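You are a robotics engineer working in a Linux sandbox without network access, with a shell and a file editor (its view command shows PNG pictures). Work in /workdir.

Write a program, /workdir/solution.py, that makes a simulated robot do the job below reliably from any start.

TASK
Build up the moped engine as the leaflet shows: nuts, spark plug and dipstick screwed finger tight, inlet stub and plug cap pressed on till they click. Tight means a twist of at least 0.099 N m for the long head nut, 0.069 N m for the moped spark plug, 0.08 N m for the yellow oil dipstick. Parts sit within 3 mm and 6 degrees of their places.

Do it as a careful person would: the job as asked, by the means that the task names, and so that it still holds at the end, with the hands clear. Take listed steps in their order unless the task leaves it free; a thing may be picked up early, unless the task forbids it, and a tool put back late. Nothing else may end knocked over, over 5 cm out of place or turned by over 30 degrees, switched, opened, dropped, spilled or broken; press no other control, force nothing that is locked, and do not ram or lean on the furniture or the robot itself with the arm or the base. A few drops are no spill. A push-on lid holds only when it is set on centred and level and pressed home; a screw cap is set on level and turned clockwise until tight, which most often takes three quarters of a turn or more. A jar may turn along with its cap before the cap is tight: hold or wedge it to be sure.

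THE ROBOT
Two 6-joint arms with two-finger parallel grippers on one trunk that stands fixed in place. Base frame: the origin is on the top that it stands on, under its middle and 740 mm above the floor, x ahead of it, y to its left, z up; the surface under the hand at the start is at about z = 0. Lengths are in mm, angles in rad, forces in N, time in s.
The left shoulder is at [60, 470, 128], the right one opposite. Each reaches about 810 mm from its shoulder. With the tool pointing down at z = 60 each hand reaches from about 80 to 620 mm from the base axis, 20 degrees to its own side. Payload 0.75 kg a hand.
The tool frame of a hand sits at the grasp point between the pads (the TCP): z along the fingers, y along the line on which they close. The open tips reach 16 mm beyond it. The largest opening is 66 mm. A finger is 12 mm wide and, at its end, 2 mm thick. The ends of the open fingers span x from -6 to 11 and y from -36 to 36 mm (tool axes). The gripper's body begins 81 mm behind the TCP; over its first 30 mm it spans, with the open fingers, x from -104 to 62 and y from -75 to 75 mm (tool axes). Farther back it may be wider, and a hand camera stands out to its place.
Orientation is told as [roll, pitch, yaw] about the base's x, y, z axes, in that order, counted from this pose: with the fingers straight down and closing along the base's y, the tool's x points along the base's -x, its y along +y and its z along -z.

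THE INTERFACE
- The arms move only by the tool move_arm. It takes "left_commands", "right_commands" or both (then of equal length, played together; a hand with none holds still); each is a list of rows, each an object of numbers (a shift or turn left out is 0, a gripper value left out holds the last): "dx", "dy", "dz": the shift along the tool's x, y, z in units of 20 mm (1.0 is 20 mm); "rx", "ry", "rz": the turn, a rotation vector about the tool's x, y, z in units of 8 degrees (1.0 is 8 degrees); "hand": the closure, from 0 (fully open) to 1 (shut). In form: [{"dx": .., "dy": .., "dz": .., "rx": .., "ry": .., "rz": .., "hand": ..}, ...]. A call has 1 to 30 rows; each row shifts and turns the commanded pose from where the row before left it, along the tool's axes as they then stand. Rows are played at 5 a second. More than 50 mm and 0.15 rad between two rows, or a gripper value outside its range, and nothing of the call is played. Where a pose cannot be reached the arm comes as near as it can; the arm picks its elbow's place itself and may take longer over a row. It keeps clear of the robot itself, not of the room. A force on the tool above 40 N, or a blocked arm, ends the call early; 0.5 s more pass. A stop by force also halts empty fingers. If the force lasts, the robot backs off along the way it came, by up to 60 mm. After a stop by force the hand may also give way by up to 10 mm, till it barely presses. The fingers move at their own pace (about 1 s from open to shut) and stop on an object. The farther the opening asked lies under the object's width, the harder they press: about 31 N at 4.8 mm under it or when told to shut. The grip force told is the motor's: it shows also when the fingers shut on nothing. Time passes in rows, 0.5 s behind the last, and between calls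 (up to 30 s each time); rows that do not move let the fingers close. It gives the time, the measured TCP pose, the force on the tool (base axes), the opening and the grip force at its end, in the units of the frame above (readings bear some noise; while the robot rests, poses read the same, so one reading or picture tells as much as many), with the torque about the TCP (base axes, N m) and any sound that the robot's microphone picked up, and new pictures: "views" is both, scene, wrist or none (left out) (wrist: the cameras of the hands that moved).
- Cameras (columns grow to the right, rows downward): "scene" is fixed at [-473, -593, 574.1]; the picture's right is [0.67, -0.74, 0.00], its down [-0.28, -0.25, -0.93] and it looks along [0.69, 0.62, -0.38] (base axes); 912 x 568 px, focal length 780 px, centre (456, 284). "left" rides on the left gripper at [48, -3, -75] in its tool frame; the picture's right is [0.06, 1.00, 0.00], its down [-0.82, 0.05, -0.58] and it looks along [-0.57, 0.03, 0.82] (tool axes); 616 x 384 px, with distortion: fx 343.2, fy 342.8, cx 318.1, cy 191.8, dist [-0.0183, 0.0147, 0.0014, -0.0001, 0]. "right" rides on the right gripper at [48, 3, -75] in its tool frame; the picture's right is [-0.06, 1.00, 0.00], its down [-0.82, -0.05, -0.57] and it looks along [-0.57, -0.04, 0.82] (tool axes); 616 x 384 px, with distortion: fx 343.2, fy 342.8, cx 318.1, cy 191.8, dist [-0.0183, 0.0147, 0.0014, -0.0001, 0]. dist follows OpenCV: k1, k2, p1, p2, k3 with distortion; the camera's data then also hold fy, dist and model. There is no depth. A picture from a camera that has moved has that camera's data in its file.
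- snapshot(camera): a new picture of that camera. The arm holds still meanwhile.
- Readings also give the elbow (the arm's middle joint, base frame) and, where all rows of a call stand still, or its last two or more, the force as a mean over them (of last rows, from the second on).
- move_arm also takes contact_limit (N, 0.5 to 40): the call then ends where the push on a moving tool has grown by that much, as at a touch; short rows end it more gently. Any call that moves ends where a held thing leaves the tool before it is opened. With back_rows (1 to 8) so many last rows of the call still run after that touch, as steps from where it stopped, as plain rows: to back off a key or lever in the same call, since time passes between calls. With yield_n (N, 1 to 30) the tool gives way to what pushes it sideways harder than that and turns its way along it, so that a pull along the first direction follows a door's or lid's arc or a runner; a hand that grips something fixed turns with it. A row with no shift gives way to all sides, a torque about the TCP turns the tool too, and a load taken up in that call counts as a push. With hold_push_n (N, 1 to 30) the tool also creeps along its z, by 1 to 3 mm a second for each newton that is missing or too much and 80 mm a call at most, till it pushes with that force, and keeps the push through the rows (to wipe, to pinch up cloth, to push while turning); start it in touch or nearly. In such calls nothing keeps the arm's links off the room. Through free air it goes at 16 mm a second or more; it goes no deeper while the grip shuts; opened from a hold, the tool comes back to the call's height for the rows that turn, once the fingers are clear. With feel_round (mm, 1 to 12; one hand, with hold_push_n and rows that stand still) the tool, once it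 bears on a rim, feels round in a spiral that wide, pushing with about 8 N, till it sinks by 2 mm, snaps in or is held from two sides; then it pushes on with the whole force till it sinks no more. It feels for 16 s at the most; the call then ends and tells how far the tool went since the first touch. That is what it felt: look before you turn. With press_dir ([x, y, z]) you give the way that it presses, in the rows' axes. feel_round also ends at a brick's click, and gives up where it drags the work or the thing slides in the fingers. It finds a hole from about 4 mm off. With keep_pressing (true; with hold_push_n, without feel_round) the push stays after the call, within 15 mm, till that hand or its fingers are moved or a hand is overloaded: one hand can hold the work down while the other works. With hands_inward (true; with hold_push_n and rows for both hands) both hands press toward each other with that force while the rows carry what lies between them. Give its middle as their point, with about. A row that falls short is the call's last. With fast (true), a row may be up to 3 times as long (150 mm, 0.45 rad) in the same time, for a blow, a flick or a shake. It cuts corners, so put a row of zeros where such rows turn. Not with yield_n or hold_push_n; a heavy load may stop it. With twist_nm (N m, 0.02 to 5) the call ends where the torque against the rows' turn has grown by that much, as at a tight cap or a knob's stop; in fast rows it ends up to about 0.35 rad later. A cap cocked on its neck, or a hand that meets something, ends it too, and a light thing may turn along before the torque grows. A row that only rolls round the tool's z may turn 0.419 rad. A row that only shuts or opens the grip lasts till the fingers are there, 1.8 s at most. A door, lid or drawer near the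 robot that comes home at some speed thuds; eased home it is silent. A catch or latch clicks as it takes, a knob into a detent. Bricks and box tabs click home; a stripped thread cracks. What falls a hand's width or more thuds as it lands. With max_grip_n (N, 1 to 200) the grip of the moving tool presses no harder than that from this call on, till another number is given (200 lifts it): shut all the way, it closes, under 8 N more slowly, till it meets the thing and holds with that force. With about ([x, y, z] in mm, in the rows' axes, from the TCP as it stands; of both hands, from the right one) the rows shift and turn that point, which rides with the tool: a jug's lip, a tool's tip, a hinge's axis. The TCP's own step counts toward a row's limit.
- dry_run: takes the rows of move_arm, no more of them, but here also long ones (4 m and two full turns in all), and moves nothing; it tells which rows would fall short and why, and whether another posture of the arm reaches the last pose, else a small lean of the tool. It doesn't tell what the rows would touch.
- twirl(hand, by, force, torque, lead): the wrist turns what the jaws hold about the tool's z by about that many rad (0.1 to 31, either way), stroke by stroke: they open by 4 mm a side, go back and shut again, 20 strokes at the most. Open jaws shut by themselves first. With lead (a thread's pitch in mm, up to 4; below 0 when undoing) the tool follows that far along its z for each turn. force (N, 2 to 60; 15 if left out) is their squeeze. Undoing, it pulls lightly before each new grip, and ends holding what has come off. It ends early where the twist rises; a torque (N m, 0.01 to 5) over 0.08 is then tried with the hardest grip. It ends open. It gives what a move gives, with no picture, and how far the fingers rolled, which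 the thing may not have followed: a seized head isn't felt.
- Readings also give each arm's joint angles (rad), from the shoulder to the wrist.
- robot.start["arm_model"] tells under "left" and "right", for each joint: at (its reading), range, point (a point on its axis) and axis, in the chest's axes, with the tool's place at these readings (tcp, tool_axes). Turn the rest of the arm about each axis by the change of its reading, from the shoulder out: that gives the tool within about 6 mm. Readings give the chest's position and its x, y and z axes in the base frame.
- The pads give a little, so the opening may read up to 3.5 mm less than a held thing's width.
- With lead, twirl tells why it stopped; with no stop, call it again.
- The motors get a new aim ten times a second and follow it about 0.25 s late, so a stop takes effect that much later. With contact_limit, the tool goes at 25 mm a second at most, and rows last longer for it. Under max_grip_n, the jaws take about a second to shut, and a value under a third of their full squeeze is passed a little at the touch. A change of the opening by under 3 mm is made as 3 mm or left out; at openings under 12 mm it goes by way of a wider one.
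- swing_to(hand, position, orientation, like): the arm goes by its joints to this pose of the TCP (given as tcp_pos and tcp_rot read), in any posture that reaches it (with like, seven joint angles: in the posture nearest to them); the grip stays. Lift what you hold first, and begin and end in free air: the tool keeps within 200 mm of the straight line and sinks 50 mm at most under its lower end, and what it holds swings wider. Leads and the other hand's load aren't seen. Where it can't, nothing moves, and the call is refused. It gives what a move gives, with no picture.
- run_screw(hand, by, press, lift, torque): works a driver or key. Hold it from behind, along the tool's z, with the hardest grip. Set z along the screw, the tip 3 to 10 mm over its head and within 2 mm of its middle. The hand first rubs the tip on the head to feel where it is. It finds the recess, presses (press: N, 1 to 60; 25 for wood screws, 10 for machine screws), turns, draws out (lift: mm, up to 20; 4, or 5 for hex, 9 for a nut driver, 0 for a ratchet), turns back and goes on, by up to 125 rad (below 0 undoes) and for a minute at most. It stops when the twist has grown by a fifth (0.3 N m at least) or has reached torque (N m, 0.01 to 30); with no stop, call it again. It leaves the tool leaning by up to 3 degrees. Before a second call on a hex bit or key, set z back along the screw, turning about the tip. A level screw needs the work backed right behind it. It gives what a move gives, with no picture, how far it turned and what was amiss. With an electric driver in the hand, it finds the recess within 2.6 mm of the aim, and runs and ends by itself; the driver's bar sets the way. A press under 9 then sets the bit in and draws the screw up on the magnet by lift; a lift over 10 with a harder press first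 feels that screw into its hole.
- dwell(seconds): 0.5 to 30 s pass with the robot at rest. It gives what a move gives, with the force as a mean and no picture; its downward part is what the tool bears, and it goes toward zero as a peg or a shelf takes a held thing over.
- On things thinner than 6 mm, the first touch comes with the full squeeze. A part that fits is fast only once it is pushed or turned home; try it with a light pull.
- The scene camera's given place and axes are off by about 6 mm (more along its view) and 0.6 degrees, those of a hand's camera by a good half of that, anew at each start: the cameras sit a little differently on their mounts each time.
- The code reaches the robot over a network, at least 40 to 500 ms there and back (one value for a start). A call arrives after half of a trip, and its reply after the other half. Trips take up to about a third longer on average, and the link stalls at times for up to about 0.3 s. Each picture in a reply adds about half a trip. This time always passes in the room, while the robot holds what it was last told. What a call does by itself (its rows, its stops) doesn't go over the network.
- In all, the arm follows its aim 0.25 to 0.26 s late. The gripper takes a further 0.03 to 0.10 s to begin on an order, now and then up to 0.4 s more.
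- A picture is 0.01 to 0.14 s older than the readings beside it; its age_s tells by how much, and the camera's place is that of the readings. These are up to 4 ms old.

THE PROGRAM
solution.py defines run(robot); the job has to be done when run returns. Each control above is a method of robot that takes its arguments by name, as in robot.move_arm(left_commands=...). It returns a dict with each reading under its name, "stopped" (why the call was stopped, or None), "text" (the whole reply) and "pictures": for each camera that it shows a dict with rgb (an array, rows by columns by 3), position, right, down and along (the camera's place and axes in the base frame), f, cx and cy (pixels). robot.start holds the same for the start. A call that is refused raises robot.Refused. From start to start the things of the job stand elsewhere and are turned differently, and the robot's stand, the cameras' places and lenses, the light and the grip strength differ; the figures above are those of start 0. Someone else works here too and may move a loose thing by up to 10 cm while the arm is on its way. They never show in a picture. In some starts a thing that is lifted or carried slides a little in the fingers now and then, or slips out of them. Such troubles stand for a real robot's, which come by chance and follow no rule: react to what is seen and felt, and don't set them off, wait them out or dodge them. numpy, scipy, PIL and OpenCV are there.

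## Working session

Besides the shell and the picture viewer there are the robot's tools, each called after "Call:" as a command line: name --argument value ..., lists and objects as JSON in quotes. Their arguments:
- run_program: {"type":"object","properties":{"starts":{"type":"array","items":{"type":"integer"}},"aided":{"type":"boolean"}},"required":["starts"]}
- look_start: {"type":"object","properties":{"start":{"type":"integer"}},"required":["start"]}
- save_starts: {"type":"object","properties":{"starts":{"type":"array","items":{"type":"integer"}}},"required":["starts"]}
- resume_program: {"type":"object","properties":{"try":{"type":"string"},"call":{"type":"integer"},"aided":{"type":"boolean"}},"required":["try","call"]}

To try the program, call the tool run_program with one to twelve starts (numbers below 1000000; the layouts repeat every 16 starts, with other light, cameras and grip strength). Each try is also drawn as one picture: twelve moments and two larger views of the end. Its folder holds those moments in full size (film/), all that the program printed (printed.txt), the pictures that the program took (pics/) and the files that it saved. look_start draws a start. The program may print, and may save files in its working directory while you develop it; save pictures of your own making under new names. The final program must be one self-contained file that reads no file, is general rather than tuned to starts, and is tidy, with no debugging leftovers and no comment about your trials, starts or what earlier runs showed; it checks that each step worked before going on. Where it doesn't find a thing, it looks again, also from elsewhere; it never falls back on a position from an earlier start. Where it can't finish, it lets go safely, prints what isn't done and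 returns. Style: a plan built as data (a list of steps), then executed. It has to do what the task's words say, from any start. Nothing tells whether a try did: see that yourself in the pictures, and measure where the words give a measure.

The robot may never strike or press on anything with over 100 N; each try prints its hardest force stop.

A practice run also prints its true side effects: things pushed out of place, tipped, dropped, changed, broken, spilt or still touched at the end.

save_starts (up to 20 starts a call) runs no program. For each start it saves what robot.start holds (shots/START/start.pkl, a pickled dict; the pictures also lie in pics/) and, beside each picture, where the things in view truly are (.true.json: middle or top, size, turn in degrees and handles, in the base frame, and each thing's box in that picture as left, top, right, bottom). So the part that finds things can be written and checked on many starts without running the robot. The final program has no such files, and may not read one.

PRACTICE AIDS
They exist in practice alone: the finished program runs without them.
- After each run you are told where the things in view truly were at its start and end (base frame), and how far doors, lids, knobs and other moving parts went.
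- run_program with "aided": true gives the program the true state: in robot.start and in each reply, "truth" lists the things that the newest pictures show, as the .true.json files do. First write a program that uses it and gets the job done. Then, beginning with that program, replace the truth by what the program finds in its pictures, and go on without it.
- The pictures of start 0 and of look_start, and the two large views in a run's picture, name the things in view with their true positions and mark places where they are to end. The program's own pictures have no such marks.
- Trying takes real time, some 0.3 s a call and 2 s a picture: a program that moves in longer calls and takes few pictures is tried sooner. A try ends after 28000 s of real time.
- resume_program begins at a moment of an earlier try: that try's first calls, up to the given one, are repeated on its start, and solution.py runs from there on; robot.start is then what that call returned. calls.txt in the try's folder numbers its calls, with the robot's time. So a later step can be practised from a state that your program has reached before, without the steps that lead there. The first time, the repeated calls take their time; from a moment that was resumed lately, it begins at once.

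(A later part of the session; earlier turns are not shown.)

```bash
cd /workdir && cat src/10_geom.py src/15_shape.py src/20_view.py
```

```text
from copy import copy
from functools import cached_property, lru_cache

import cv2
import numpy as np
from scipy.sparse import coo_matrix
from scipy.sparse.csgraph import connected_components
from scipy.spatial import ConvexHull
from scipy.spatial.transform import Rotation

cv2.setNumThreads(1)

# ---------------------------------------------------------------- geometry
# Poses are 4 x 4 matrices; lengths are in mm and angles in rad.

DEG = np.pi / 180
X, Y, Z = np.eye(3)
norm = np.linalg.norm
inv = np.linalg.inv


def unit(v):
    return np.asarray(v, float) / (norm(v, axis=-1, keepdims=True) + 1e-12)


def exp(w):
    return cv2.Rodrigues(np.asarray(w, float))[0]


def log(R):
    return Rotation.from_matrix(R).as_rotvec()


def pose(p=(0, 0, 0), R=None):
    T = np.eye(4)
    T[:3, 3] = p
    if R is not None:
        T[:3, :3] = R
    return T


def shift(x=0.0, y=0.0, z=0.0):
    return pose((x, y, z))


def turn(axis, angle):
    return pose(R=exp(unit(axis) * angle))


def apply(T, points):
    return np.asarray(points, float) @ T[:3, :3].T + T[:3, 3]


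def gap(A, B):
    """Shift and rotation vector, in base axes, that take pose A to pose B."""
    return np.r_[B[:3, 3] - A[:3, 3], log(B[:3, :3] @ A[:3, :3].T)]


def nudge(T, d):
    """The inverse of gap: T shifted by d[:3] and turned about its origin by d[3:]."""
    return pose(T[:3, 3] + d[:3], exp(d[3:]) @ T[:3, :3])


def frame(p, z, x):
    """The pose at p with this z axis and its x axis as near to x as can be."""
    z = unit(z)
    x = unit(x - np.dot(x, z) * z)
    return pose(p, np.c_[x, np.cross(z, x), z])


def heading(angle):
    return np.array([np.cos(angle), np.sin(angle), 0.0])


def wrap(angle, period=2 * np.pi):
    return (angle + period / 2) % period - period / 2


def yaw_of(T):
    return np.arctan2(T[1, 0], T[0, 0])


def angle_between(a, b):
    return np.arccos(np.clip(np.dot(unit(a), unit(b)), -1, 1))


def skew(v):
    o = np.zeros(len(v))
    return np.stack([o, -v[:, 2], v[:, 1], v[:, 2], o, -v[:, 0], -v[:, 1], v[:, 0], o], 1).reshape(-1, 3, 3)


DOWN = pose(R=np.diag([-1.0, 1.0, -1.0]))


def tool_at(p, yaw=0.0, pitch=0.0):
    """Fingers down; the camera looks toward the heading yaw, and more steeply down with pitch."""
    return pose(p) @ turn(Z, yaw) @ turn(Y, pitch) @ DOWN


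# -------------------------------------------------------------- kinematics
# Six joints: waist, shoulder, elbow, forearm roll, wrist pitch, wrist roll.

SIDE = {"left": 1, "right": -1}
SHOULDER = {hand: np.array([60.0, 470.0 * s, 128.0]) for hand, s in SIDE.items()}
UPPER_ARM, FOREARM, HAND = np.array([59.55, 0.0, 300.0]), 300.0, 199.8
JOINT_LOW = np.array([-2.9, -1.6, 0.42, -2.6, 0.35, -2.95])
JOINT_HIGH = np.array([2.9, 1.18, 2.9, 2.6, 2.15, 2.95])
STIFFNESS = np.array([43.0, 265.0, 227.0, 10.4, 37.0, 10.4])


def chain(hand, q):
    """The tool's pose, and each joint's axis and a point on it."""
    R1 = exp(Z * q[0]) @ exp(Y * q[1])
    R2 = R1 @ exp(Y * q[2])
    R3 = R2 @ exp(Z * q[3])
    R4 = R3 @ exp(Y * q[4]) @ exp(Z * q[5])
    elbow = SHOULDER[hand] + R1 @ UPPER_ARM
    wrist = elbow + R2[:, 2] * FOREARM
    axes = np.array([Z, R1[:, 1], R2[:, 1], R2[:, 2], R3[:, 1], R4[:, 2]])
    points = np.array([SHOULDER[hand], SHOULDER[hand], elbow, elbow, wrist, wrist])
    return pose(wrist + R4[:, 2] * HAND, R4), axes, points


def forward(hand, q):
    return chain(hand, q)[0]


def jacobian(hand, q):
    T, axes, points = chain(hand, q)
    return np.c_[np.cross(axes, T[:3, 3] - points), axes].T


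def inverse(hand, T):
    """Joint angles for T with the elbow up and the wrist bent down, or None if it is too far."""
    w = T[:3, 3] - T[:3, 2] * HAND - SHOULDER[hand]
    a, b, d = norm(UPPER_ARM), FOREARM, norm(w)
    if not abs(a - b) + 1 < d < a + b:
        return None
    upper = np.arctan2(np.hypot(w[0], w[1]), w[2]) - np.arccos((a * a + d * d - b * b) / (2 * a * d))
    lean = np.arctan2(UPPER_ARM[0], UPPER_ARM[2])
    q0, q1 = np.arctan2(w[1], w[0]), upper - lean
    q2 = np.pi - np.arccos((a * a + b * b - d * d) / (2 * a * b)) + lean
    W = (exp(Z * q0) @ exp(Y * (q1 + q2))).T @ T[:3, :3]
    return np.array([q0, q1, q2, np.arctan2(W[1, 2], W[0, 2]), np.arccos(np.clip(W[2, 2], -1, 1)),
                     np.arctan2(W[2, 1], -W[2, 0])])


# ------------------------------------------------------------------ shapes

def circle(r, z, x=0.0, y=0.0, n=32):
    a = np.arange(n) * 2 * np.pi / n
    return np.c_[x + r * np.cos(a), y + r * np.sin(a), np.full(n, float(z))]


def rod(r, low, high, x=0.0, y=0.0, n=32):
    return np.r_[circle(r, low, x, y, n), circle(r, high, x, y, n)]


def oblong(half_x, half_y, z, x=0.0, y=0.0, corner=0.0):
    """The outline of a level rectangle with rounded corners."""
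    arc = np.linspace(0, np.pi / 2, 6 if corner else 1)
    return np.array([(x + sx * (half_x - corner) + corner * np.cos(a + k * np.pi / 2),
                      y + sy * (half_y - corner) + corner * np.sin(a + k * np.pi / 2), z)
                     for k, (sx, sy) in enumerate(((1, 1), (-1, 1), (-1, -1), (1, -1))) for a in arc])


def block(half_x, half_y, low, high, x=0.0, y=0.0, corner=0.0):
    return np.r_[oblong(half_x, half_y, low, x, y, corner), oblong(half_x, half_y, high, x, y, corner)]


def skin(solid, spacing):
    """Points all over the surface of a convex solid."""
    points = []
    for corners in solid[ConvexHull(solid).simplices]:
        a, b, c = np.roll(corners, -norm(np.roll(corners, 1, 0) - np.roll(corners, 2, 0), axis=1).argmin(), 0)
        s, t = (np.linspace(0, 1, int(1.3 * norm(side) / spacing) + 2) for side in (b - a, c - b))
        points.append((a + s[:, None, None] * (b - a + t[:, None] * (c - b))).reshape(-1, 3))
    points = np.concatenate([solid] + points)
    return points[np.unique((points // spacing).astype(int) @ (1, 4096, 4096 ** 2), return_index=True)[1]]


class Shape:
    """Convex solids, given by their corners, and closed lines on them (counter-clockwise from outside).

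    bulk are solids that hide things and stand in the way, but whose edges are not looked for.
    """

    def __init__(self, solids, lines=(), bulk=(), spacing=1.0):
        self.solids = [*solids, *bulk]
        self.corners = np.concatenate(self.solids)
        self.middle = (self.corners.min(0) + self.corners.max(0)) / 2
        self.radius = norm(self.corners - self.middle, axis=1).max()
        self.centres = np.array([(solid.min(0) + solid.max(0)) / 2 for solid in self.solids])
        self.radii = np.array([norm(solid - centre, axis=1).max() for solid, centre in zip(self.solids, self.centres)])
        self.faces, edges = [], [np.zeros((0, 4, 3))]
        for k, points in enumerate(self.solids):
            hull = ConvexHull(points)
            self.faces.append(np.unique(hull.equations.round(5), axis=0))
            for c in range(3 * (k < len(solids))):
                ends, other = points[np.delete(hull.simplices, c, 1)], hull.neighbors[:, c]
                n1, n2 = hull.equations[:, :3], hull.equations[other, :3]
                real = (other > np.arange(len(other))) & ((n1 * n2).sum(1) < 0.9999)
                edges.append(np.stack([ends[:, 0], ends[:, 1], n1, n2], 1)[real])
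        for line in lines:
            ahead = np.roll(line, -1, 0)
            normal = np.broadcast_to(unit(np.cross(line, ahead).sum(0)), line.shape)
            edges.append(np.stack([line, ahead, normal, normal], 1))
        a, b, n1, n2 = np.concatenate(edges).transpose(1, 0, 2)
        count = np.ceil(norm(b - a, axis=1) / spacing).astype(int)
        i = np.repeat(np.arange(len(a)), count)
        t = (np.arange(len(i)) - (np.cumsum(count) - count)[i] + 0.5) / count[i]
        self.points, self.along = a[i] + (b - a)[i] * t[:, None], unit(b - a)[i]
        self.length = (norm(b - a, axis=1) / count)[i]
        self.normals = np.stack([n1, n2], 1)[i]
        bend = (n1 * n2).sum(1)[i]
        self.sharp = (bend < 0.8) | (bend > 0.99999)

    def hides(self, points, eye, margin=-0.25):
        """Which points, in the shape's frame, lie behind or within its solids as seen from eye."""
        hidden = np.zeros(len(points), bool)
        way, offsets = eye - points, eye - self.centres
        squares, along = np.einsum("ni,ni->n", way, way)[:, None], way @ offsets.T
        t = np.clip(along / squares, 0, 1)
        passes = (offsets ** 2).sum(1) + t * (t * squares - 2 * along) < (self.radii + margin + 1) ** 2
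        for k in np.flatnonzero(passes.any(0)):
            near, faces = np.flatnonzero(passes[:, k] & ~hidden), self.faces[k]
            outside, rate = faces[:, :3] @ points[near].T + (faces[:, 3:] - margin), faces[:, :3] @ way[near].T
            cross = -outside / np.where(np.abs(rate) < 1e-9, 1e-9, rate)
            enter = np.where(rate <= -1e-9, cross, 0).max(0, initial=0)
            hidden[near] = enter < np.where(rate > -1e-9, cross, 1).min(0, initial=1)
        return hidden

    def outline(self, eye):
        """Indices of the edge points that show from eye."""
        facing = np.einsum("nij,nj->ni", self.normals, eye - self.points) > 0
        i = np.flatnonzero(facing.any(1) & (self.sharp | ~facing.all(1)))
        return i[~self.hides(self.points[i], eye)]

    @cached_property
    def cloud(self):
        return np.concatenate([skin(solid, np.clip(np.ptp(solid, axis=0).max() / 60, 1.5, 5)) for solid in self.solids])


# ---------------------------------------------------------------- pictures

@lru_cache(maxsize=64)
def fingers(width):
    """Both fingers' blades and knuckles in the tool frame."""
    blade = [(-2, 0, 16.3), (8.8, 0, 16.3), (-2, 1.5, 16.3), (8.8, 1.5, 16.3),
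             (-19, 3.5, -40), (21, 3.5, -40), (-19, 23, -40), (21, 23, -40)]
    knuckle = [(x, y, z) for x, z in ((-19, -39), (22.5, -39), (27, -47), (27, -66), (-29, -66)) for y in (3.5, 46)]
    return [(np.array(part) + (0, width / 2, 0)) * (1, s, 1) for s in (1, -1) for part in (blade, knuckle)]


@lru_cache(maxsize=64)
def finger_shape(width):
    return Shape([], bulk=fingers(width))


@lru_cache(maxsize=8)
def slopes(view):
    """The picture's Lab gradient: three channels along the rows, three down the columns."""
    lab = cv2.cvtColor(view.rgb.astype(np.float32) / 255, cv2.COLOR_RGB2Lab)
    smooth = cv2.GaussianBlur(lab, (0, 0), 0.6) * np.float32([1, 1.5, 1.5])
    return [cv2.Scharr(smooth, cv2.CV_32F, *d, scale=1 / 32) for d in ((1, 0), (0, 1))]


def sample(image, uv):
    flat = np.asarray(uv, np.float32).reshape(-1, 1, 2)
    pieces = [cv2.remap(image, flat[i:i + 30000], None, cv2.INTER_LINEAR) for i in range(0, len(flat), 30000)]
    return np.concatenate(pieces or [np.zeros(0)]).reshape(uv.shape[:-1] + image.shape[2:])


class View:
    """A picture of a hand's camera, freed of distortion, with the arm's state when it was taken."""

    def __init__(self, arm, picture):
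        self.arm, self.q, self.width = arm, arm.q.copy(), round(arm.width * 2) / 2
        self.K = np.array([[picture["f"], 0, picture["cx"]], [0, picture["fy"], picture["cy"]], [0, 0, 1]])
        self.f = picture["f"]
        self.rgb = cv2.undistort(picture["rgb"], self.K, np.asarray(picture["dist"], float))
        self.size = np.array(self.rgb.shape[1::-1])
        self.place()

    def place(self):
        """Works out where the camera was, and which pixels the fingers leave free."""
        self.tool = self.arm.tool_for(self.q)
        self.T = self.tool @ self.arm.mount
        self.eye = self.T[:3, 3]
        free = np.zeros(self.rgb.shape[:2], np.uint8)
        free[3:-3, 3:-3] = 1
        for part in fingers(self.width):
            outline = cv2.convexHull(self.project(apply(self.tool, part)).round().astype(np.int32))
            cv2.fillConvexPoly(free, outline, 0)
        self.free = cv2.erode(free, np.ones((7, 7), np.uint8))

    def project(self, points):
        p = (np.asarray(points, float) - self.eye) @ self.T[:3, :3] @ self.K.T
        return p[..., :2] / np.maximum(p[..., 2:], 5.0)

    def depth(self, points):
        return (np.asarray(points, float) - self.eye) @ self.T[:3, 2]

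    def rays(self, uv):
        uv = np.asarray(uv, float)
        return unit(np.concatenate([uv, np.ones_like(uv[..., :1])], -1) @ inv(self.K).T @ self.T[:3, :3].T)

    def on_level(self, uv, z):
        d = self.rays(uv)
        return self.eye + d * (z - self.eye[2]) / np.minimum(d[..., 2:], -1e-3)

    def shows(self, points, screens=()):
        """Which points are in the picture and hidden neither by the fingers nor by screens (shape, pose)."""
        uv = self.project(points)
        shown = (uv > 4).all(1) & (uv < self.size - 5).all(1) & (self.depth(points) > 20)
        if not shown.any():
            return shown
        middle = points[shown].mean(0)
        size, sight = norm(points[shown] - middle, axis=1).max(), unit(middle - self.eye)
        for shape, T, margin in [(finger_shape(self.width), self.tool, 0.8)] + [(*s, -0.25) for s in screens]:
            offset = apply(T, shape.middle) - self.eye
            if offset @ offset - (offset @ sight) ** 2 < (size + shape.radius) ** 2:
                back = inv(T)
                shown[shown] = ~shape.hides(apply(back, points[shown]), apply(back, self.eye), margin)
        return shown

    def contrast(self, uv, across):
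        """How sharply the colour changes at these pixels in these directions."""
        gx, gy = slopes(self)
        return norm(sample(gx, uv) * across[..., :1] + sample(gy, uv) * across[..., 1:], axis=-1)


# ------------------------------------------------------- fitting to pictures

class Edges:
    """The edge points of a shape at pose T that one view should show."""

    def __init__(self, shape, T, view, screens=()):
        i = shape.outline(apply(inv(T), view.eye))
        i = i[view.shows(apply(T, shape.points[i]), screens)]
        self.view, self.local, self.along, self.length = view, shape.points[i], shape.along[i], shape.length[i]
        self.move(T)

    def move(self, T):
        view = self.view
        self.points = apply(T, self.local)
        self.uv = view.project(self.points)
        run = (view.project(self.points + 0.1 * self.along @ T[:3, :3].T) - self.uv) * 10
        self.pixels = np.minimum(norm(run, axis=1) * self.length, 4.0)
        self.across = unit(run)[:, ::-1] * (1, -1)

    def profile(self, offsets):
        """Contrast at these distances across each point."""
        uv = self.uv[:, None] + self.across[:, None] * offsets[:, None]
        return self.view.contrast(uv, self.across[:, None])

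    def search(self, reach):
        """How far across each point the likeliest true edge lies, and how much to trust that."""
        offsets = np.linspace(-1, 1, 21) * (2 * reach + 1)
        g = self.profile(offsets)
        peak = (g[:, 1:-1] >= g[:, :-2]) & (g[:, 1:-1] > g[:, 2:])
        merit = peak * g[:, 1:-1] ** 2 / (g[:, 1:-1] ** 2 + 2.5) * np.exp(-0.5 * (offsets[1:-1] / (reach + 0.5)) ** 2)
        k, rows = merit.argmax(1) + 1, np.arange(len(g))
        before, top, after = g[rows, k - 1], g[rows, k], g[rows, k + 1]
        fine = np.clip(0.5 * (after - before) / np.maximum(2 * top - before - after, 1e-6), -0.5, 0.5)
        return offsets[k] + fine * (offsets[1] - offsets[0]), merit.any(1) * top ** 2 / (top ** 2 + 2.5)

    def jacobian(self, T):
        """Pixels across each point for each unit of nudge to T."""
        view, z = self.view, self.view.depth(self.points)[:, None]
        tilt = ((self.uv - view.K[:2, 2]) * self.across).sum(1, keepdims=True)
        g = np.c_[self.across * np.diag(view.K)[:2], -tilt] / z @ view.T[:3, :3].T
        return np.c_[g, np.cross(self.points - T[:3, 3], g)]


def fit(shape, T, views, spread, reach=4.0, screens=(), axes=np.eye(3), pivot=None):
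    """The pose near T at which the shape's edges lie on those of the views.

    spread tells how far the pose may differ from T, along and about axes through the shape's point pivot.
    Also gives the share of the edges that was found, and their length in pixels.
    """
    pivot = pose(shape.middle if pivot is None else pivot)
    start, turn_both = T @ pivot, np.kron(np.eye(2), axes)
    prior = turn_both @ np.diag(np.asarray(spread, float) ** -2) @ turn_both.T
    while True:
        seen = [e for e in (Edges(shape, T, view, screens) for view in views) if len(e.uv)]
        for _ in range(3):
            H, b = prior.copy(), -prior @ gap(start, T @ pivot)
            for e in seen:
                d, trust = e.search(reach)
                J = e.jacobian(T @ pivot)
                w = e.pixels * trust / (1 + (d / reach) ** 2) ** 2 / (8 * reach ** 2)
                H += J.T @ (J * w[:, None])
                b += J.T @ (d * w)
            T = nudge(T @ pivot, np.linalg.solve(H, b)) @ inv(pivot)
            for e in seen:
                e.move(T)
        if reach <= 0.8:
            break
        reach = max(0.8, reach / 1.7)
    found = total = 0.0
    for e in seen:
        d, trust = e.search(1.0)
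        found += (e.pixels * trust * np.exp(-0.5 * (d / 0.9) ** 2)).sum()
        total += e.pixels.sum()
    return T, found / (total + 30), total
```

```bash
cd /workdir && cat src/30_arm.py src/40_calib.py src/50_parts.py
```

```text
# -------------------------------------------------------------------- arms

WIDEST = 66.0
TIP = 16.0
PAD = 3.3


class Trouble(Exception):
    """Something did not work out; the step at hand may be tried again."""


def read_pose(reply, hand):
    R = Rotation.from_euler("xyz", reply[hand + "_tcp_rot"]).as_matrix()
    return pose(reply[hand + "_tcp_pos"], R) @ DOWN


def camera_pose(picture):
    return frame(picture["position"], picture["along"], np.asarray(picture["right"]))


def joints_near(hand, T, q):
    """Joint angles for T that lie next to q."""
    q = q.copy()
    for _ in range(5):
        J, error = jacobian(hand, q), gap(forward(hand, q), T)
        J[3:] *= 200
        error[3:] *= 200
        q += np.linalg.solve(J.T @ J + 4 * np.eye(6), J.T @ error)
    return q


class Lag:
    """How far each joint stays behind its aim: a sag, plus friction against the way it last moved."""

    def __init__(self):
        self.value = np.array([[0, -12, -10, 0, 0, 0], [6.5, 9.5, 8.5, 4, 3, 4]]).T * 1e-3
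        self.doubt = np.tile(np.diag([3e-3, 2e-3]) ** 2, (6, 1, 1))

    @staticmethod
    def terms(q, way):
        """The shoulder's sag grows with the arm's reach."""
        reach = UPPER_ARM[0] * np.cos(q[1]) + UPPER_ARM[2] * np.sin(q[1]) + FOREARM * np.sin(q[1] + q[2])
        return np.c_[[1, (reach - 110) / 240, 1, 1, 1, 1], way * np.ones(6)]

    def lead(self, q, way=0):
        return (self.terms(q, way) * self.value).sum(1)

    def loosen(self, amount):
        self.doubt += np.diag([1.0, 0.1]) * amount ** 2 * np.array([0.3, 1, 1, 0.3, 0.3, 0.3])[:, None, None]

    def learn(self, q, way, short, noise):
        """short is how far each joint ended short of its goal q, having been sent this way."""
        h = self.terms(q, way) * (way != 0)[:, None]
        spread = (self.doubt @ h[:, :, None])[:, :, 0]
        gain = spread / ((spread * h).sum(1) + noise ** 2)[:, None]
        self.value += gain * np.clip(short, -0.02, 0.02)[:, None]
        self.value[:, 1] = np.clip(self.value[:, 1], 1.5e-3, 16e-3)
        self.doubt -= gain[:, :, None] * spread[:, None, :]


class Arm:
    """One arm. All poses given to it are true ones; it allows for its joints' offsets, sag and friction."""

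    def __init__(self, robot, hand, team):
        self.robot, self.hand, self.team = robot, hand, team
        self.offsets, self.base, self.lag = np.zeros(6), np.eye(4), Lag()
        self.opening, self.view, self.gains = WIDEST, None, np.ones(3, np.float32)
        self.load = self.held = self.grip = None
        self.read(robot.start)
        self.aim = read_pose(robot.start, hand)
        self.mount = self.told_mount = inv(self.aim) @ camera_pose(robot.start["pictures"][hand])
        self.home = tool_at((270, 400 * SIDE[hand], 290))

    @property
    def other(self):
        return next(arm for arm in self.team.values() if arm is not self)

    def tool_for(self, q):
        return self.base @ forward(self.hand, q + self.offsets)

    @property
    def tool(self):
        return self.tool_for(self.q)

    def joints(self, T):
        """The joint readings that put the tool at T, or None."""
        q = inverse(self.hand, inv(self.base) @ T)
        if q is None:
            return None
        q = q - self.offsets
        return q if (q > JOINT_LOW).all() and (q < JOINT_HIGH).all() else None

    def read(self, reply):
        q = np.array(reply[self.hand + "_joint angles"])[[0, 1, 3, 4, 5, 6]]
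        q[[0, 3, 5]] *= -SIDE[self.hand]
        self.q = joints_near(self.hand, read_pose(reply, self.hand), q)
        self.width = reply[self.hand + "_gripper_width"]
        self.wrench = np.r_[reply[self.hand + "_ft_force"], reply[self.hand + "_wrist_torque"]]
        if self.load:
            self.load.T = self.tool @ self.held

    def call(self, name, **arguments):
        reply = getattr(self.robot, name)(**arguments)
        for arm in self.team.values():
            arm.read(reply)
        picture = reply.get("pictures", {}).get(self.hand)
        if picture is not None:
            self.q = joints_near(self.hand, camera_pose(picture) @ inv(self.told_mount), self.q)
            self.view = View(self, picture)
        return reply

    def preview(self, T):
        """The view that the camera would have with the tool at T, but for its picture."""
        view = copy(self.view)
        view.q, view.width = self.joints(T), round(self.opening)
        view.place()
        return view

    def look(self):
        self.call("snapshot", camera=self.hand)
        return self.view

    def rows(self, steps, look=False, **options):
        """Plays steps, each a change of pose in the tool's axes."""
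        rows = [dict(zip(("dx", "dy", "dz", "rx", "ry", "rz", "hand"),
                         map(float, (*step[:3, 3] / 20, *log(step[:3, :3]) / (8 * DEG), 1 - self.opening / WIDEST))))
                for step in steps]
        for i in range(0, len(rows), 30):
            views = "wrist" if look and i + 30 >= len(rows) else "none"
            reply = self.call("move_arm", **{self.hand + "_commands": rows[i:i + 30]}, views=views, **options)
            if reply["stopped"]:
                self.anchor()
                raise Trouble(f"the {self.hand} arm was stopped: {reply['stopped']}")
        return reply

    def play(self, aims, look=False, **options):
        """Runs through joint aims, one a row."""
        steps = []
        for q in aims:
            start, way = self.aim, gap(self.aim, forward(self.hand, q))
            n = int(max(norm(way[:3]) / 48, norm(way[3:]) / 0.148)) + 1
            for t in np.arange(1, n + 1) / n:
                T = nudge(start, way * t)
                steps.append(inv(self.aim) @ T)
                self.aim = T
        return self.rows(steps, look, **options)

    def anchor(self, T=None):
        """Makes the commanded pose a known one again: T as the readings tell it, else where the arm is."""
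        T = forward(self.hand, self.q + self.lag.lead(self.q)) if T is None else T
        angles = Rotation.from_matrix(T[:3, :3] @ DOWN[:3, :3]).as_euler("xyz")
        self.call("swing_to", hand=self.hand, position=T[:3, 3].tolist(), orientation=angles.tolist())
        self.aim = T

    def between(self, A, B, shares):
        """Poses on the way from A to B: the tool goes straight and turns as the joints would turn it."""
        qa, qb = (inverse(self.hand, inv(self.base) @ T) for T in (A, B))
        if qa is None or qb is None:
            raise Trouble("a pose is out of reach")
        return [pose(A[:3, 3] + (B[:3, 3] - A[:3, 3]) * t, (self.base @ forward(self.hand, qa + (qb - qa) * t))[:3, :3])
                for t in shares]

    def length(self, A, B):
        """The length of that way in mm, with turns counted in."""
        qa, qb = (inverse(self.hand, inv(self.base) @ T) for T in (A, B))
        if qa is None or qb is None:
            raise Trouble("a pose is out of reach")
        turned = max(norm(gap(A, B)[3:]), abs(qb[5] - qa[5]) - abs(qb[0] - qa[0]))
        return max(norm(B[:3, 3] - A[:3, 3]), 300 * turned)

    def go(self, *stops, look=False, pace=1.0, push=None, free=True):
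        """Goes through the stops in straight lines, easing in and out of each.

        push is a force that the tool is to exert at the end; free tells that it touches nothing.
        """
        aims, start, q = [], self.tool, self.q
        for stop in stops:
            length = self.length(start, stop)
            t = np.linspace(0, 1, int(max(length / 33, np.sqrt(length) / 2.2) / pace) + 2)[1:]
            goals = [inverse(self.hand, inv(self.base) @ T) for T in self.between(start, stop, t * t * (3 - 2 * t))]
            if any(goal is None for goal in goals):
                raise Trouble("the way is out of reach")
            goals = np.array(goals) - self.offsets
            steps = np.diff(np.r_[[q], goals], axis=0)
            moves = np.abs(steps).sum(0) > 0.8e-3
            aims += [goal + self.lag.lead(goal, np.sign(step) * moves) for goal, step in zip(goals, steps)]
            way = np.sign(steps[-1]) * moves * (np.abs(steps[-3:].sum(0)) > 0.8e-3)
            self.lag.loosen(0.7e-3 + 2.5e-3 * min(1.0, length / 150))
            start, q = stop, goals[-1]
        if push is None:
            aims += [aims[-1], aims[-1], q + self.lag.lead(q)]
        else:
            give = jacobian(self.hand, q)[:3].T @ push / 1000 / STIFFNESS
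            aims += [aims[-1] + give * share for share in (0.33, 0.67, 1, 1)]
        reply = self.play(aims, look)
        if free and push is None:
            self.lag.learn(q, way, q - self.q, 0.7e-3 + 2.5e-3 * min(1.0, length / 100))
        return reply

    def settle(self, T, within=0.5, tries=3):
        """Corrects the tool's pose until its fingertips are that near to where they should be."""
        for _ in range(tries):
            error = gap(self.tool @ shift(z=TIP), T @ shift(z=TIP))
            if norm(error[:2]) < within and abs(error[2]) < 2 * within and norm(error[3:]) < within / 50:
                break
            self.go(T)

    def set_fingers(self, opening, force=200, look=False):
        self.opening = float(np.clip(opening, 0, WIDEST))
        return self.rows([np.eye(4)] * 2, look, max_grip_n=force)


# ------------------------------------------------------------- calibration

def matched_points(views):
    """Points that several views show: for each sighting its view, its point and its direction."""
    sift = cv2.SIFT_create(1200, contrastThreshold=0.015, enable_precise_upscale=True)
    spots, marks = [], []
    for view in views:
        keys, d = sift.detectAndCompute(cv2.cvtColor(view.rgb, cv2.COLOR_RGB2GRAY), view.free)
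        spots.append((np.array([k.pt for k in keys]) - view.K[:2, 2]) / np.diag(view.K)[:2])
        marks.append(np.sqrt(d / d.sum(1, keepdims=True)))
    first = np.cumsum([0] + [len(s) for s in spots])
    links = []
    for i in range(len(views)):
        for j in range(i):
            likeness = marks[i] @ marks[j].T
            a, b = np.arange(len(likeness)), likeness.argmax(1)
            second, best = np.partition(likeness, -2, axis=1)[:, -2:].T
            good = (1 - best < 0.68 * (1 - second)) & (likeness.argmax(0)[b] == a)
            a, b = a[good], b[good]
            if len(a) < 15:
                continue
            agree = cv2.findEssentialMat(spots[i][a], spots[j][b], np.eye(3), cv2.USAC_MAGSAC, 0.999, 1 / views[i].f)[1]
            if agree is not None and agree.sum() >= 15:
                links.append(np.c_[first[i] + a, first[j] + b][agree.ravel() > 0])
    a, b = np.concatenate(links).T
    label = connected_components(coo_matrix((np.ones(len(a)), (a, b)), shape=(first[-1],) * 2), directed=False)[1]
    seen_in = np.repeat(np.arange(len(views)), np.diff(first))
    _, pair, count = np.unique(label * len(views) + seen_in, return_inverse=True, return_counts=True)
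    keep = count[pair] == 1
    keep &= np.bincount(label[keep], minlength=len(label))[label] >= 2
    return seen_in[keep], np.unique(label[keep], return_inverse=True)[1], np.concatenate(spots)[keep]


def calibrate(arms, views):
    """Finds each arm's joint offsets and the true seats of its camera and base, so that all views agree."""
    seen_in, point, spot = matched_points(views)
    n, f = point.max() + 1, views[0].f
    spread = np.tile([0.05] * 6 + [2.5] * 3 + [0.005] * 3 + [1.0] * 3 + [0.004] * 3, 2)
    size = len(spread)
    x = np.zeros(size)

    def seats(arm, x):
        offsets, mount, base = x.reshape(2, 3, 6)[int(arm.hand == "right")]
        return offsets, nudge(arm.told_mount, mount), nudge(pose(SHOULDER[arm.hand]), base) @ pose(-SHOULDER[arm.hand])

    def camera(view, x):
        offsets, mount, base = seats(view.arm, x)
        return base @ forward(view.arm.hand, view.q + offsets) @ mount

    def per_point(values):
        total = np.zeros((n,) + values.shape[1:])
        np.add.at(total, point, values)
        return total

    for round_, scale in enumerate((25, 15, 8, 4, 2, 1.2, 0.8, 0.6, 0.6, 0.6, 0.6, 0.6)):
        T = np.array([camera(view, x) for view in views])
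        A = np.array([[gap(t, camera(view, x + d)) / 1e-5 for d in np.eye(size) * 1e-5] for view, t in zip(views, T)])
        eye, R = T[seen_in, :3, 3], T[seen_in, :3, :3]
        if round_ < 5:
            ray = unit(np.einsum("nij,nj->ni", R, np.c_[spot, np.ones(len(spot))]))
            across = np.eye(3) * 1.0001 - ray[:, :, None] * ray[:, None, :]
            points = np.linalg.solve(per_point(across), per_point(across @ (eye + 400 * ray)[:, :, None]))[:, :, 0]
        arm_to_point = points[point] - eye
        local = np.einsum("nji,nj->ni", R, arm_to_point)
        z = np.maximum(local[:, 2:], 20)
        error = f * (spot - local[:, :2] / z)
        root = np.sqrt((local[:, 2] > 60) / (1 + (norm(error, axis=1) / scale) ** 2)) / max(0.4, scale / 2)
        J = np.concatenate([np.broadcast_to(np.eye(2), (len(z), 2, 2)), -(local[:, :2] / z)[:, :, None]], 2)
        Jp = (J * (f * root[:, None] / z)[:, :, None]) @ R.transpose(0, 2, 1)
        Jx = np.concatenate([-Jp, Jp @ skew(arm_to_point)], 2) @ A.transpose(0, 2, 1)[seen_in]
        r = (error * root[:, None])[:, :, None]
        Jpt, flat = Jp.transpose(0, 2, 1), Jx.reshape(-1, size)
        V, W, g = inv(per_point(Jpt @ Jp) + 1e-5 * np.eye(3)), per_point(Jpt @ Jx), per_point(Jpt @ r)
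        VW = (V @ W).reshape(-1, size)
        S = flat.T @ flat - W.reshape(-1, size).T @ VW + np.diag(spread ** -2.0)
        step = np.linalg.solve(S, flat.T @ r.ravel() - VW.T @ g.ravel() - x / spread ** 2)
        x += step
        points += (V @ g)[:, :, 0] - (VW @ step).reshape(n, 3)
    for arm in arms.values():
        arm.offsets, arm.mount, arm.base = seats(arm, x)
    for view in views:
        view.place()
    fits = norm(error, axis=1) < 1
    return {hand: sum(fits[seen_in == i].sum() for i, v in enumerate(views) if v.arm.hand == hand) for hand in arms}


# -------------------------------------------------- the engine and its parts
# A part's frame has its origin at the middle of its underside and z up, as the part is mounted.
# The engine's frame lies on the table under the cylinder; its y points away from the gearbox.

STUDS = [(28.0, -28.0), (-28.0, -28.0), (28.0, 28.0), (-28.0, 28.0)]
STUD_TOP, POCKET, FILLER = 210.0, -83.0, -144.0


def sideways(points, axis, at):
    """Points of an upright solid, laid along axis x (0) or y (1) and moved to at."""
    return points[:, [[2, 0, 1], [1, 2, 0]][axis]] + at


def stud_holes(r, z):
    return [circle(r, z, x, y, 16) for x, y in STUDS]


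class Kind:
    """A kind of thing.

    turns tells in how many turns about its z it looks the same (0: in any), and nearly in how many it almost
    does. rests are the ways that it may lie, as degrees of tilt and of spin, floors the heights that it may lie
    at, and swing how far it may be turned. patch picks the solids that have its colour.
    """

    def __init__(self, name, colour, shape, turns=1, nearly=1, rests=((0, 0),), floors=(0, 12), swing=180, patch=slice(None)):
        self.name, self.colour, self.shape, self.turns, self.nearly = name, colour, shape, turns, nearly
        self.rests, self.floors, self.swing, self.patches = rests, floors, swing * DEG, shape.solids[patch]
        self.height = shape.corners[:, 2].max()
        self.small = shape.radius < 40


def leaflet(x, left, right, depth):
    return np.array([(x + back, y, z) for back, z in ((0, 0), (0, 3), (151, 265), (154, 265), (depth, 0)) for y in (left, right)])


ENGINE = Kind("engine", "red", Shape(
    [block(75, 122.5, 0, 5, y=-51), *(rod(3.2, 100, STUD_TOP, x, y, 16) for x, y in STUDS), rod(23.5, 100, 143.6),
     block(47, 47, 64, 100, corner=12), block(40, 62.3, 62, 90, y=-105.6, corner=12), rod(13.7, 90, 101, y=FILLER)],
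    [oblong(15.2, 10.4, 90, y=POCKET), circle(8.5, 101, y=FILLER)],
    [block(44, 108, 5, 62, y=-61), sideways(rod(42, -63, 0), 0, (0, 0, 52)), sideways(rod(29, -53, 0), 0, (0, -112, 42)),
     sideways(rod(7, -69, 0), 0, (0, -112, 42))], spacing=2), floors=(0,), patch=slice(1), swing=20)
BOARD = Kind("parts board", "wood", Shape(
    [block(105, 109.6, 0, 12), block(23.8, 104.8, 12, 42, x=76), block(3.2, 75, 12, 20, x=-80, y=30)],
    [oblong(14.2, 10.3, 42, x=76, y=75), oblong(8.3, 8.3, 42, x=76, y=-70)], spacing=3), floors=(0,), patch=slice(1), swing=20)
LEAFLET = Kind("leaflet", "grey", Shape([leaflet(0, 210.4, -210.4, 3)], bulk=[leaflet(4, 209, -209, 200)], spacing=4))
NEXT_JOB = Kind("job next door", "grey", Shape([], bulk=[
    leaflet(135, -660, -1100, 200), block(100, 90, 0, 12, 10, -598), block(92, 74, 12, 60, 6, -598),
    block(15, 15, 60, 74, 80, -536), block(80, 120, 0, 150, 10, -848)]))
RACK = Kind("gasket rack", "wood", Shape(
    [block(100, 44.7, 0, 12), block(95, 3.5, 12, 24, y=13), block(95, 3.5, 12, 24, y=-13)], spacing=3), 2, floors=(0,), patch=slice(1))
STAND = Kind("robot's stand", "grey", Shape([], bulk=[
    rod(50, 0, 62), rod(35, 62, 100), np.r_[circle(20, 100), circle(20, 450, x=-170)],
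    *(rod(r, low, high, *at[:2], n=16) for at in SHOULDER.values() for r, low, high in ((110, 0, 25), (65, 25, 170)))]))
REED = Kind("reed block", "yellow", Shape(
    [np.r_[oblong(13.5, 2, 0), oblong(13.5, 9.5, 16.5), oblong(13.5, 9.5, 28)], block(20.4, 17.5, 28, 30.5), rod(12.9, 30.5, 44.7)],
    [circle(10.3, 44.7)]), 2, 4, rests=[(0, 0), (64, 0), (108, 0), (76, 90), (118, 90), (180, 0)], patch=slice(1, 3))
STUB = Kind("inlet stub", "grey", Shape(
    [rod(17.6, 0, 31.7), rod(18, 3.3, 10), rod(18, 21.7, 28.5)], [circle(13.7, 31.7), circle(13.7, 0)[::-1]]),
    0, rests=[(0, 0), (20, 0), (90, 0)])
DIPSTICK = Kind("dipstick", "yellow", Shape(
    [rod(2.8, 0.2, 20, n=16), rod(7.1, 20, 28), rod(13.7, 28, 32), block(11.7, 5.7, 32, 47.5, corner=2.5)]),
    2, rests=[(97, 90), (117, 0), (69, 0), (69, 90), (180, 0)])
GASKET = Shape([rod(30.5, 0.3, 2, n=48), *(rod(8.6, 0.3, 2, x, y, 20) for x, y in STUDS)],
               [circle(24, 2, n=48), *stud_holes(4.1, 2)])
BASE_GASKET = Kind("green base gasket", "green", GASKET, 4, floors=(0, 24))
HEAD_GASKET = Kind("copper head gasket", "copper", GASKET, 4, floors=(0, 24))
BARREL = Kind("barrel", "grey", Shape(
    [block(46, 46, 0, 70, corner=12), sideways(rod(13, 46, 60), 1, (0, 0, 28)), sideways(rod(16, 60, 66), 1, (0, 0, 28))],
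    [circle(33.2, 70), circle(23.6, 70), *stud_holes(4.1, 70), sideways(circle(11, 66), 1, (0, 0, 28))], spacing=1.5), 1, 4, floors=(0,))
HEAD = Kind("cylinder head", "grey", Shape(
    [block(46, 46, 0, 11.6, corner=12), *(rod(8.7, 11.6, 22, x, y, 20) for x, y in STUDS), rod(12.4, 11.6, 15),
     *(fin for s in (1, -1) for fin in (block(37.5, 1.1, 11.6, 33, y=44 * s), block(44.5, 1.1, 11.6, 35.5, y=14.3 * s),
                                        block(13.6, 1.1, 11.6, 35.5, x=30.9 * s)))],
    [circle(7.4, 15), *stud_holes(4.2, 22)], spacing=1.5), 2, 4, floors=(0,))
WASHER = Kind("washer", "yellow", Shape([rod(8.4, 0, 3)], [circle(3.85, 3, n=16)], spacing=0.7), 0, floors=(0, 12, 20))
NUT = Kind("head nut", "grey", Shape(
    [rod(7.5, 0.2, 26.8, n=6)], [circle(3.5, 26.8, n=16), circle(3.5, 0.2, n=16)[::-1]], spacing=0.7),
    6, rests=[(90, 0), (65, 0), (0, 0)])
PLUG = Kind("spark plug", "grey", Shape(
    [rod(6.8, 0, 12), rod(9, 12, 19), rod(11.9, 19, 27, n=6), rod(5.8, 27, 57, n=20), rod(2.9, 57, 66, n=16)]),
    6, rests=[(0, 0), (100, 0)], floors=(0, 12, 30))
CAP = Kind("plug cap", "red", Shape([np.r_[rod(9.5, 0, 39), circle(8, 41)], rod(5.8, 41, 51.7)]), 0, rests=[(90, 0), (0, 0)], patch=slice(1))
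```

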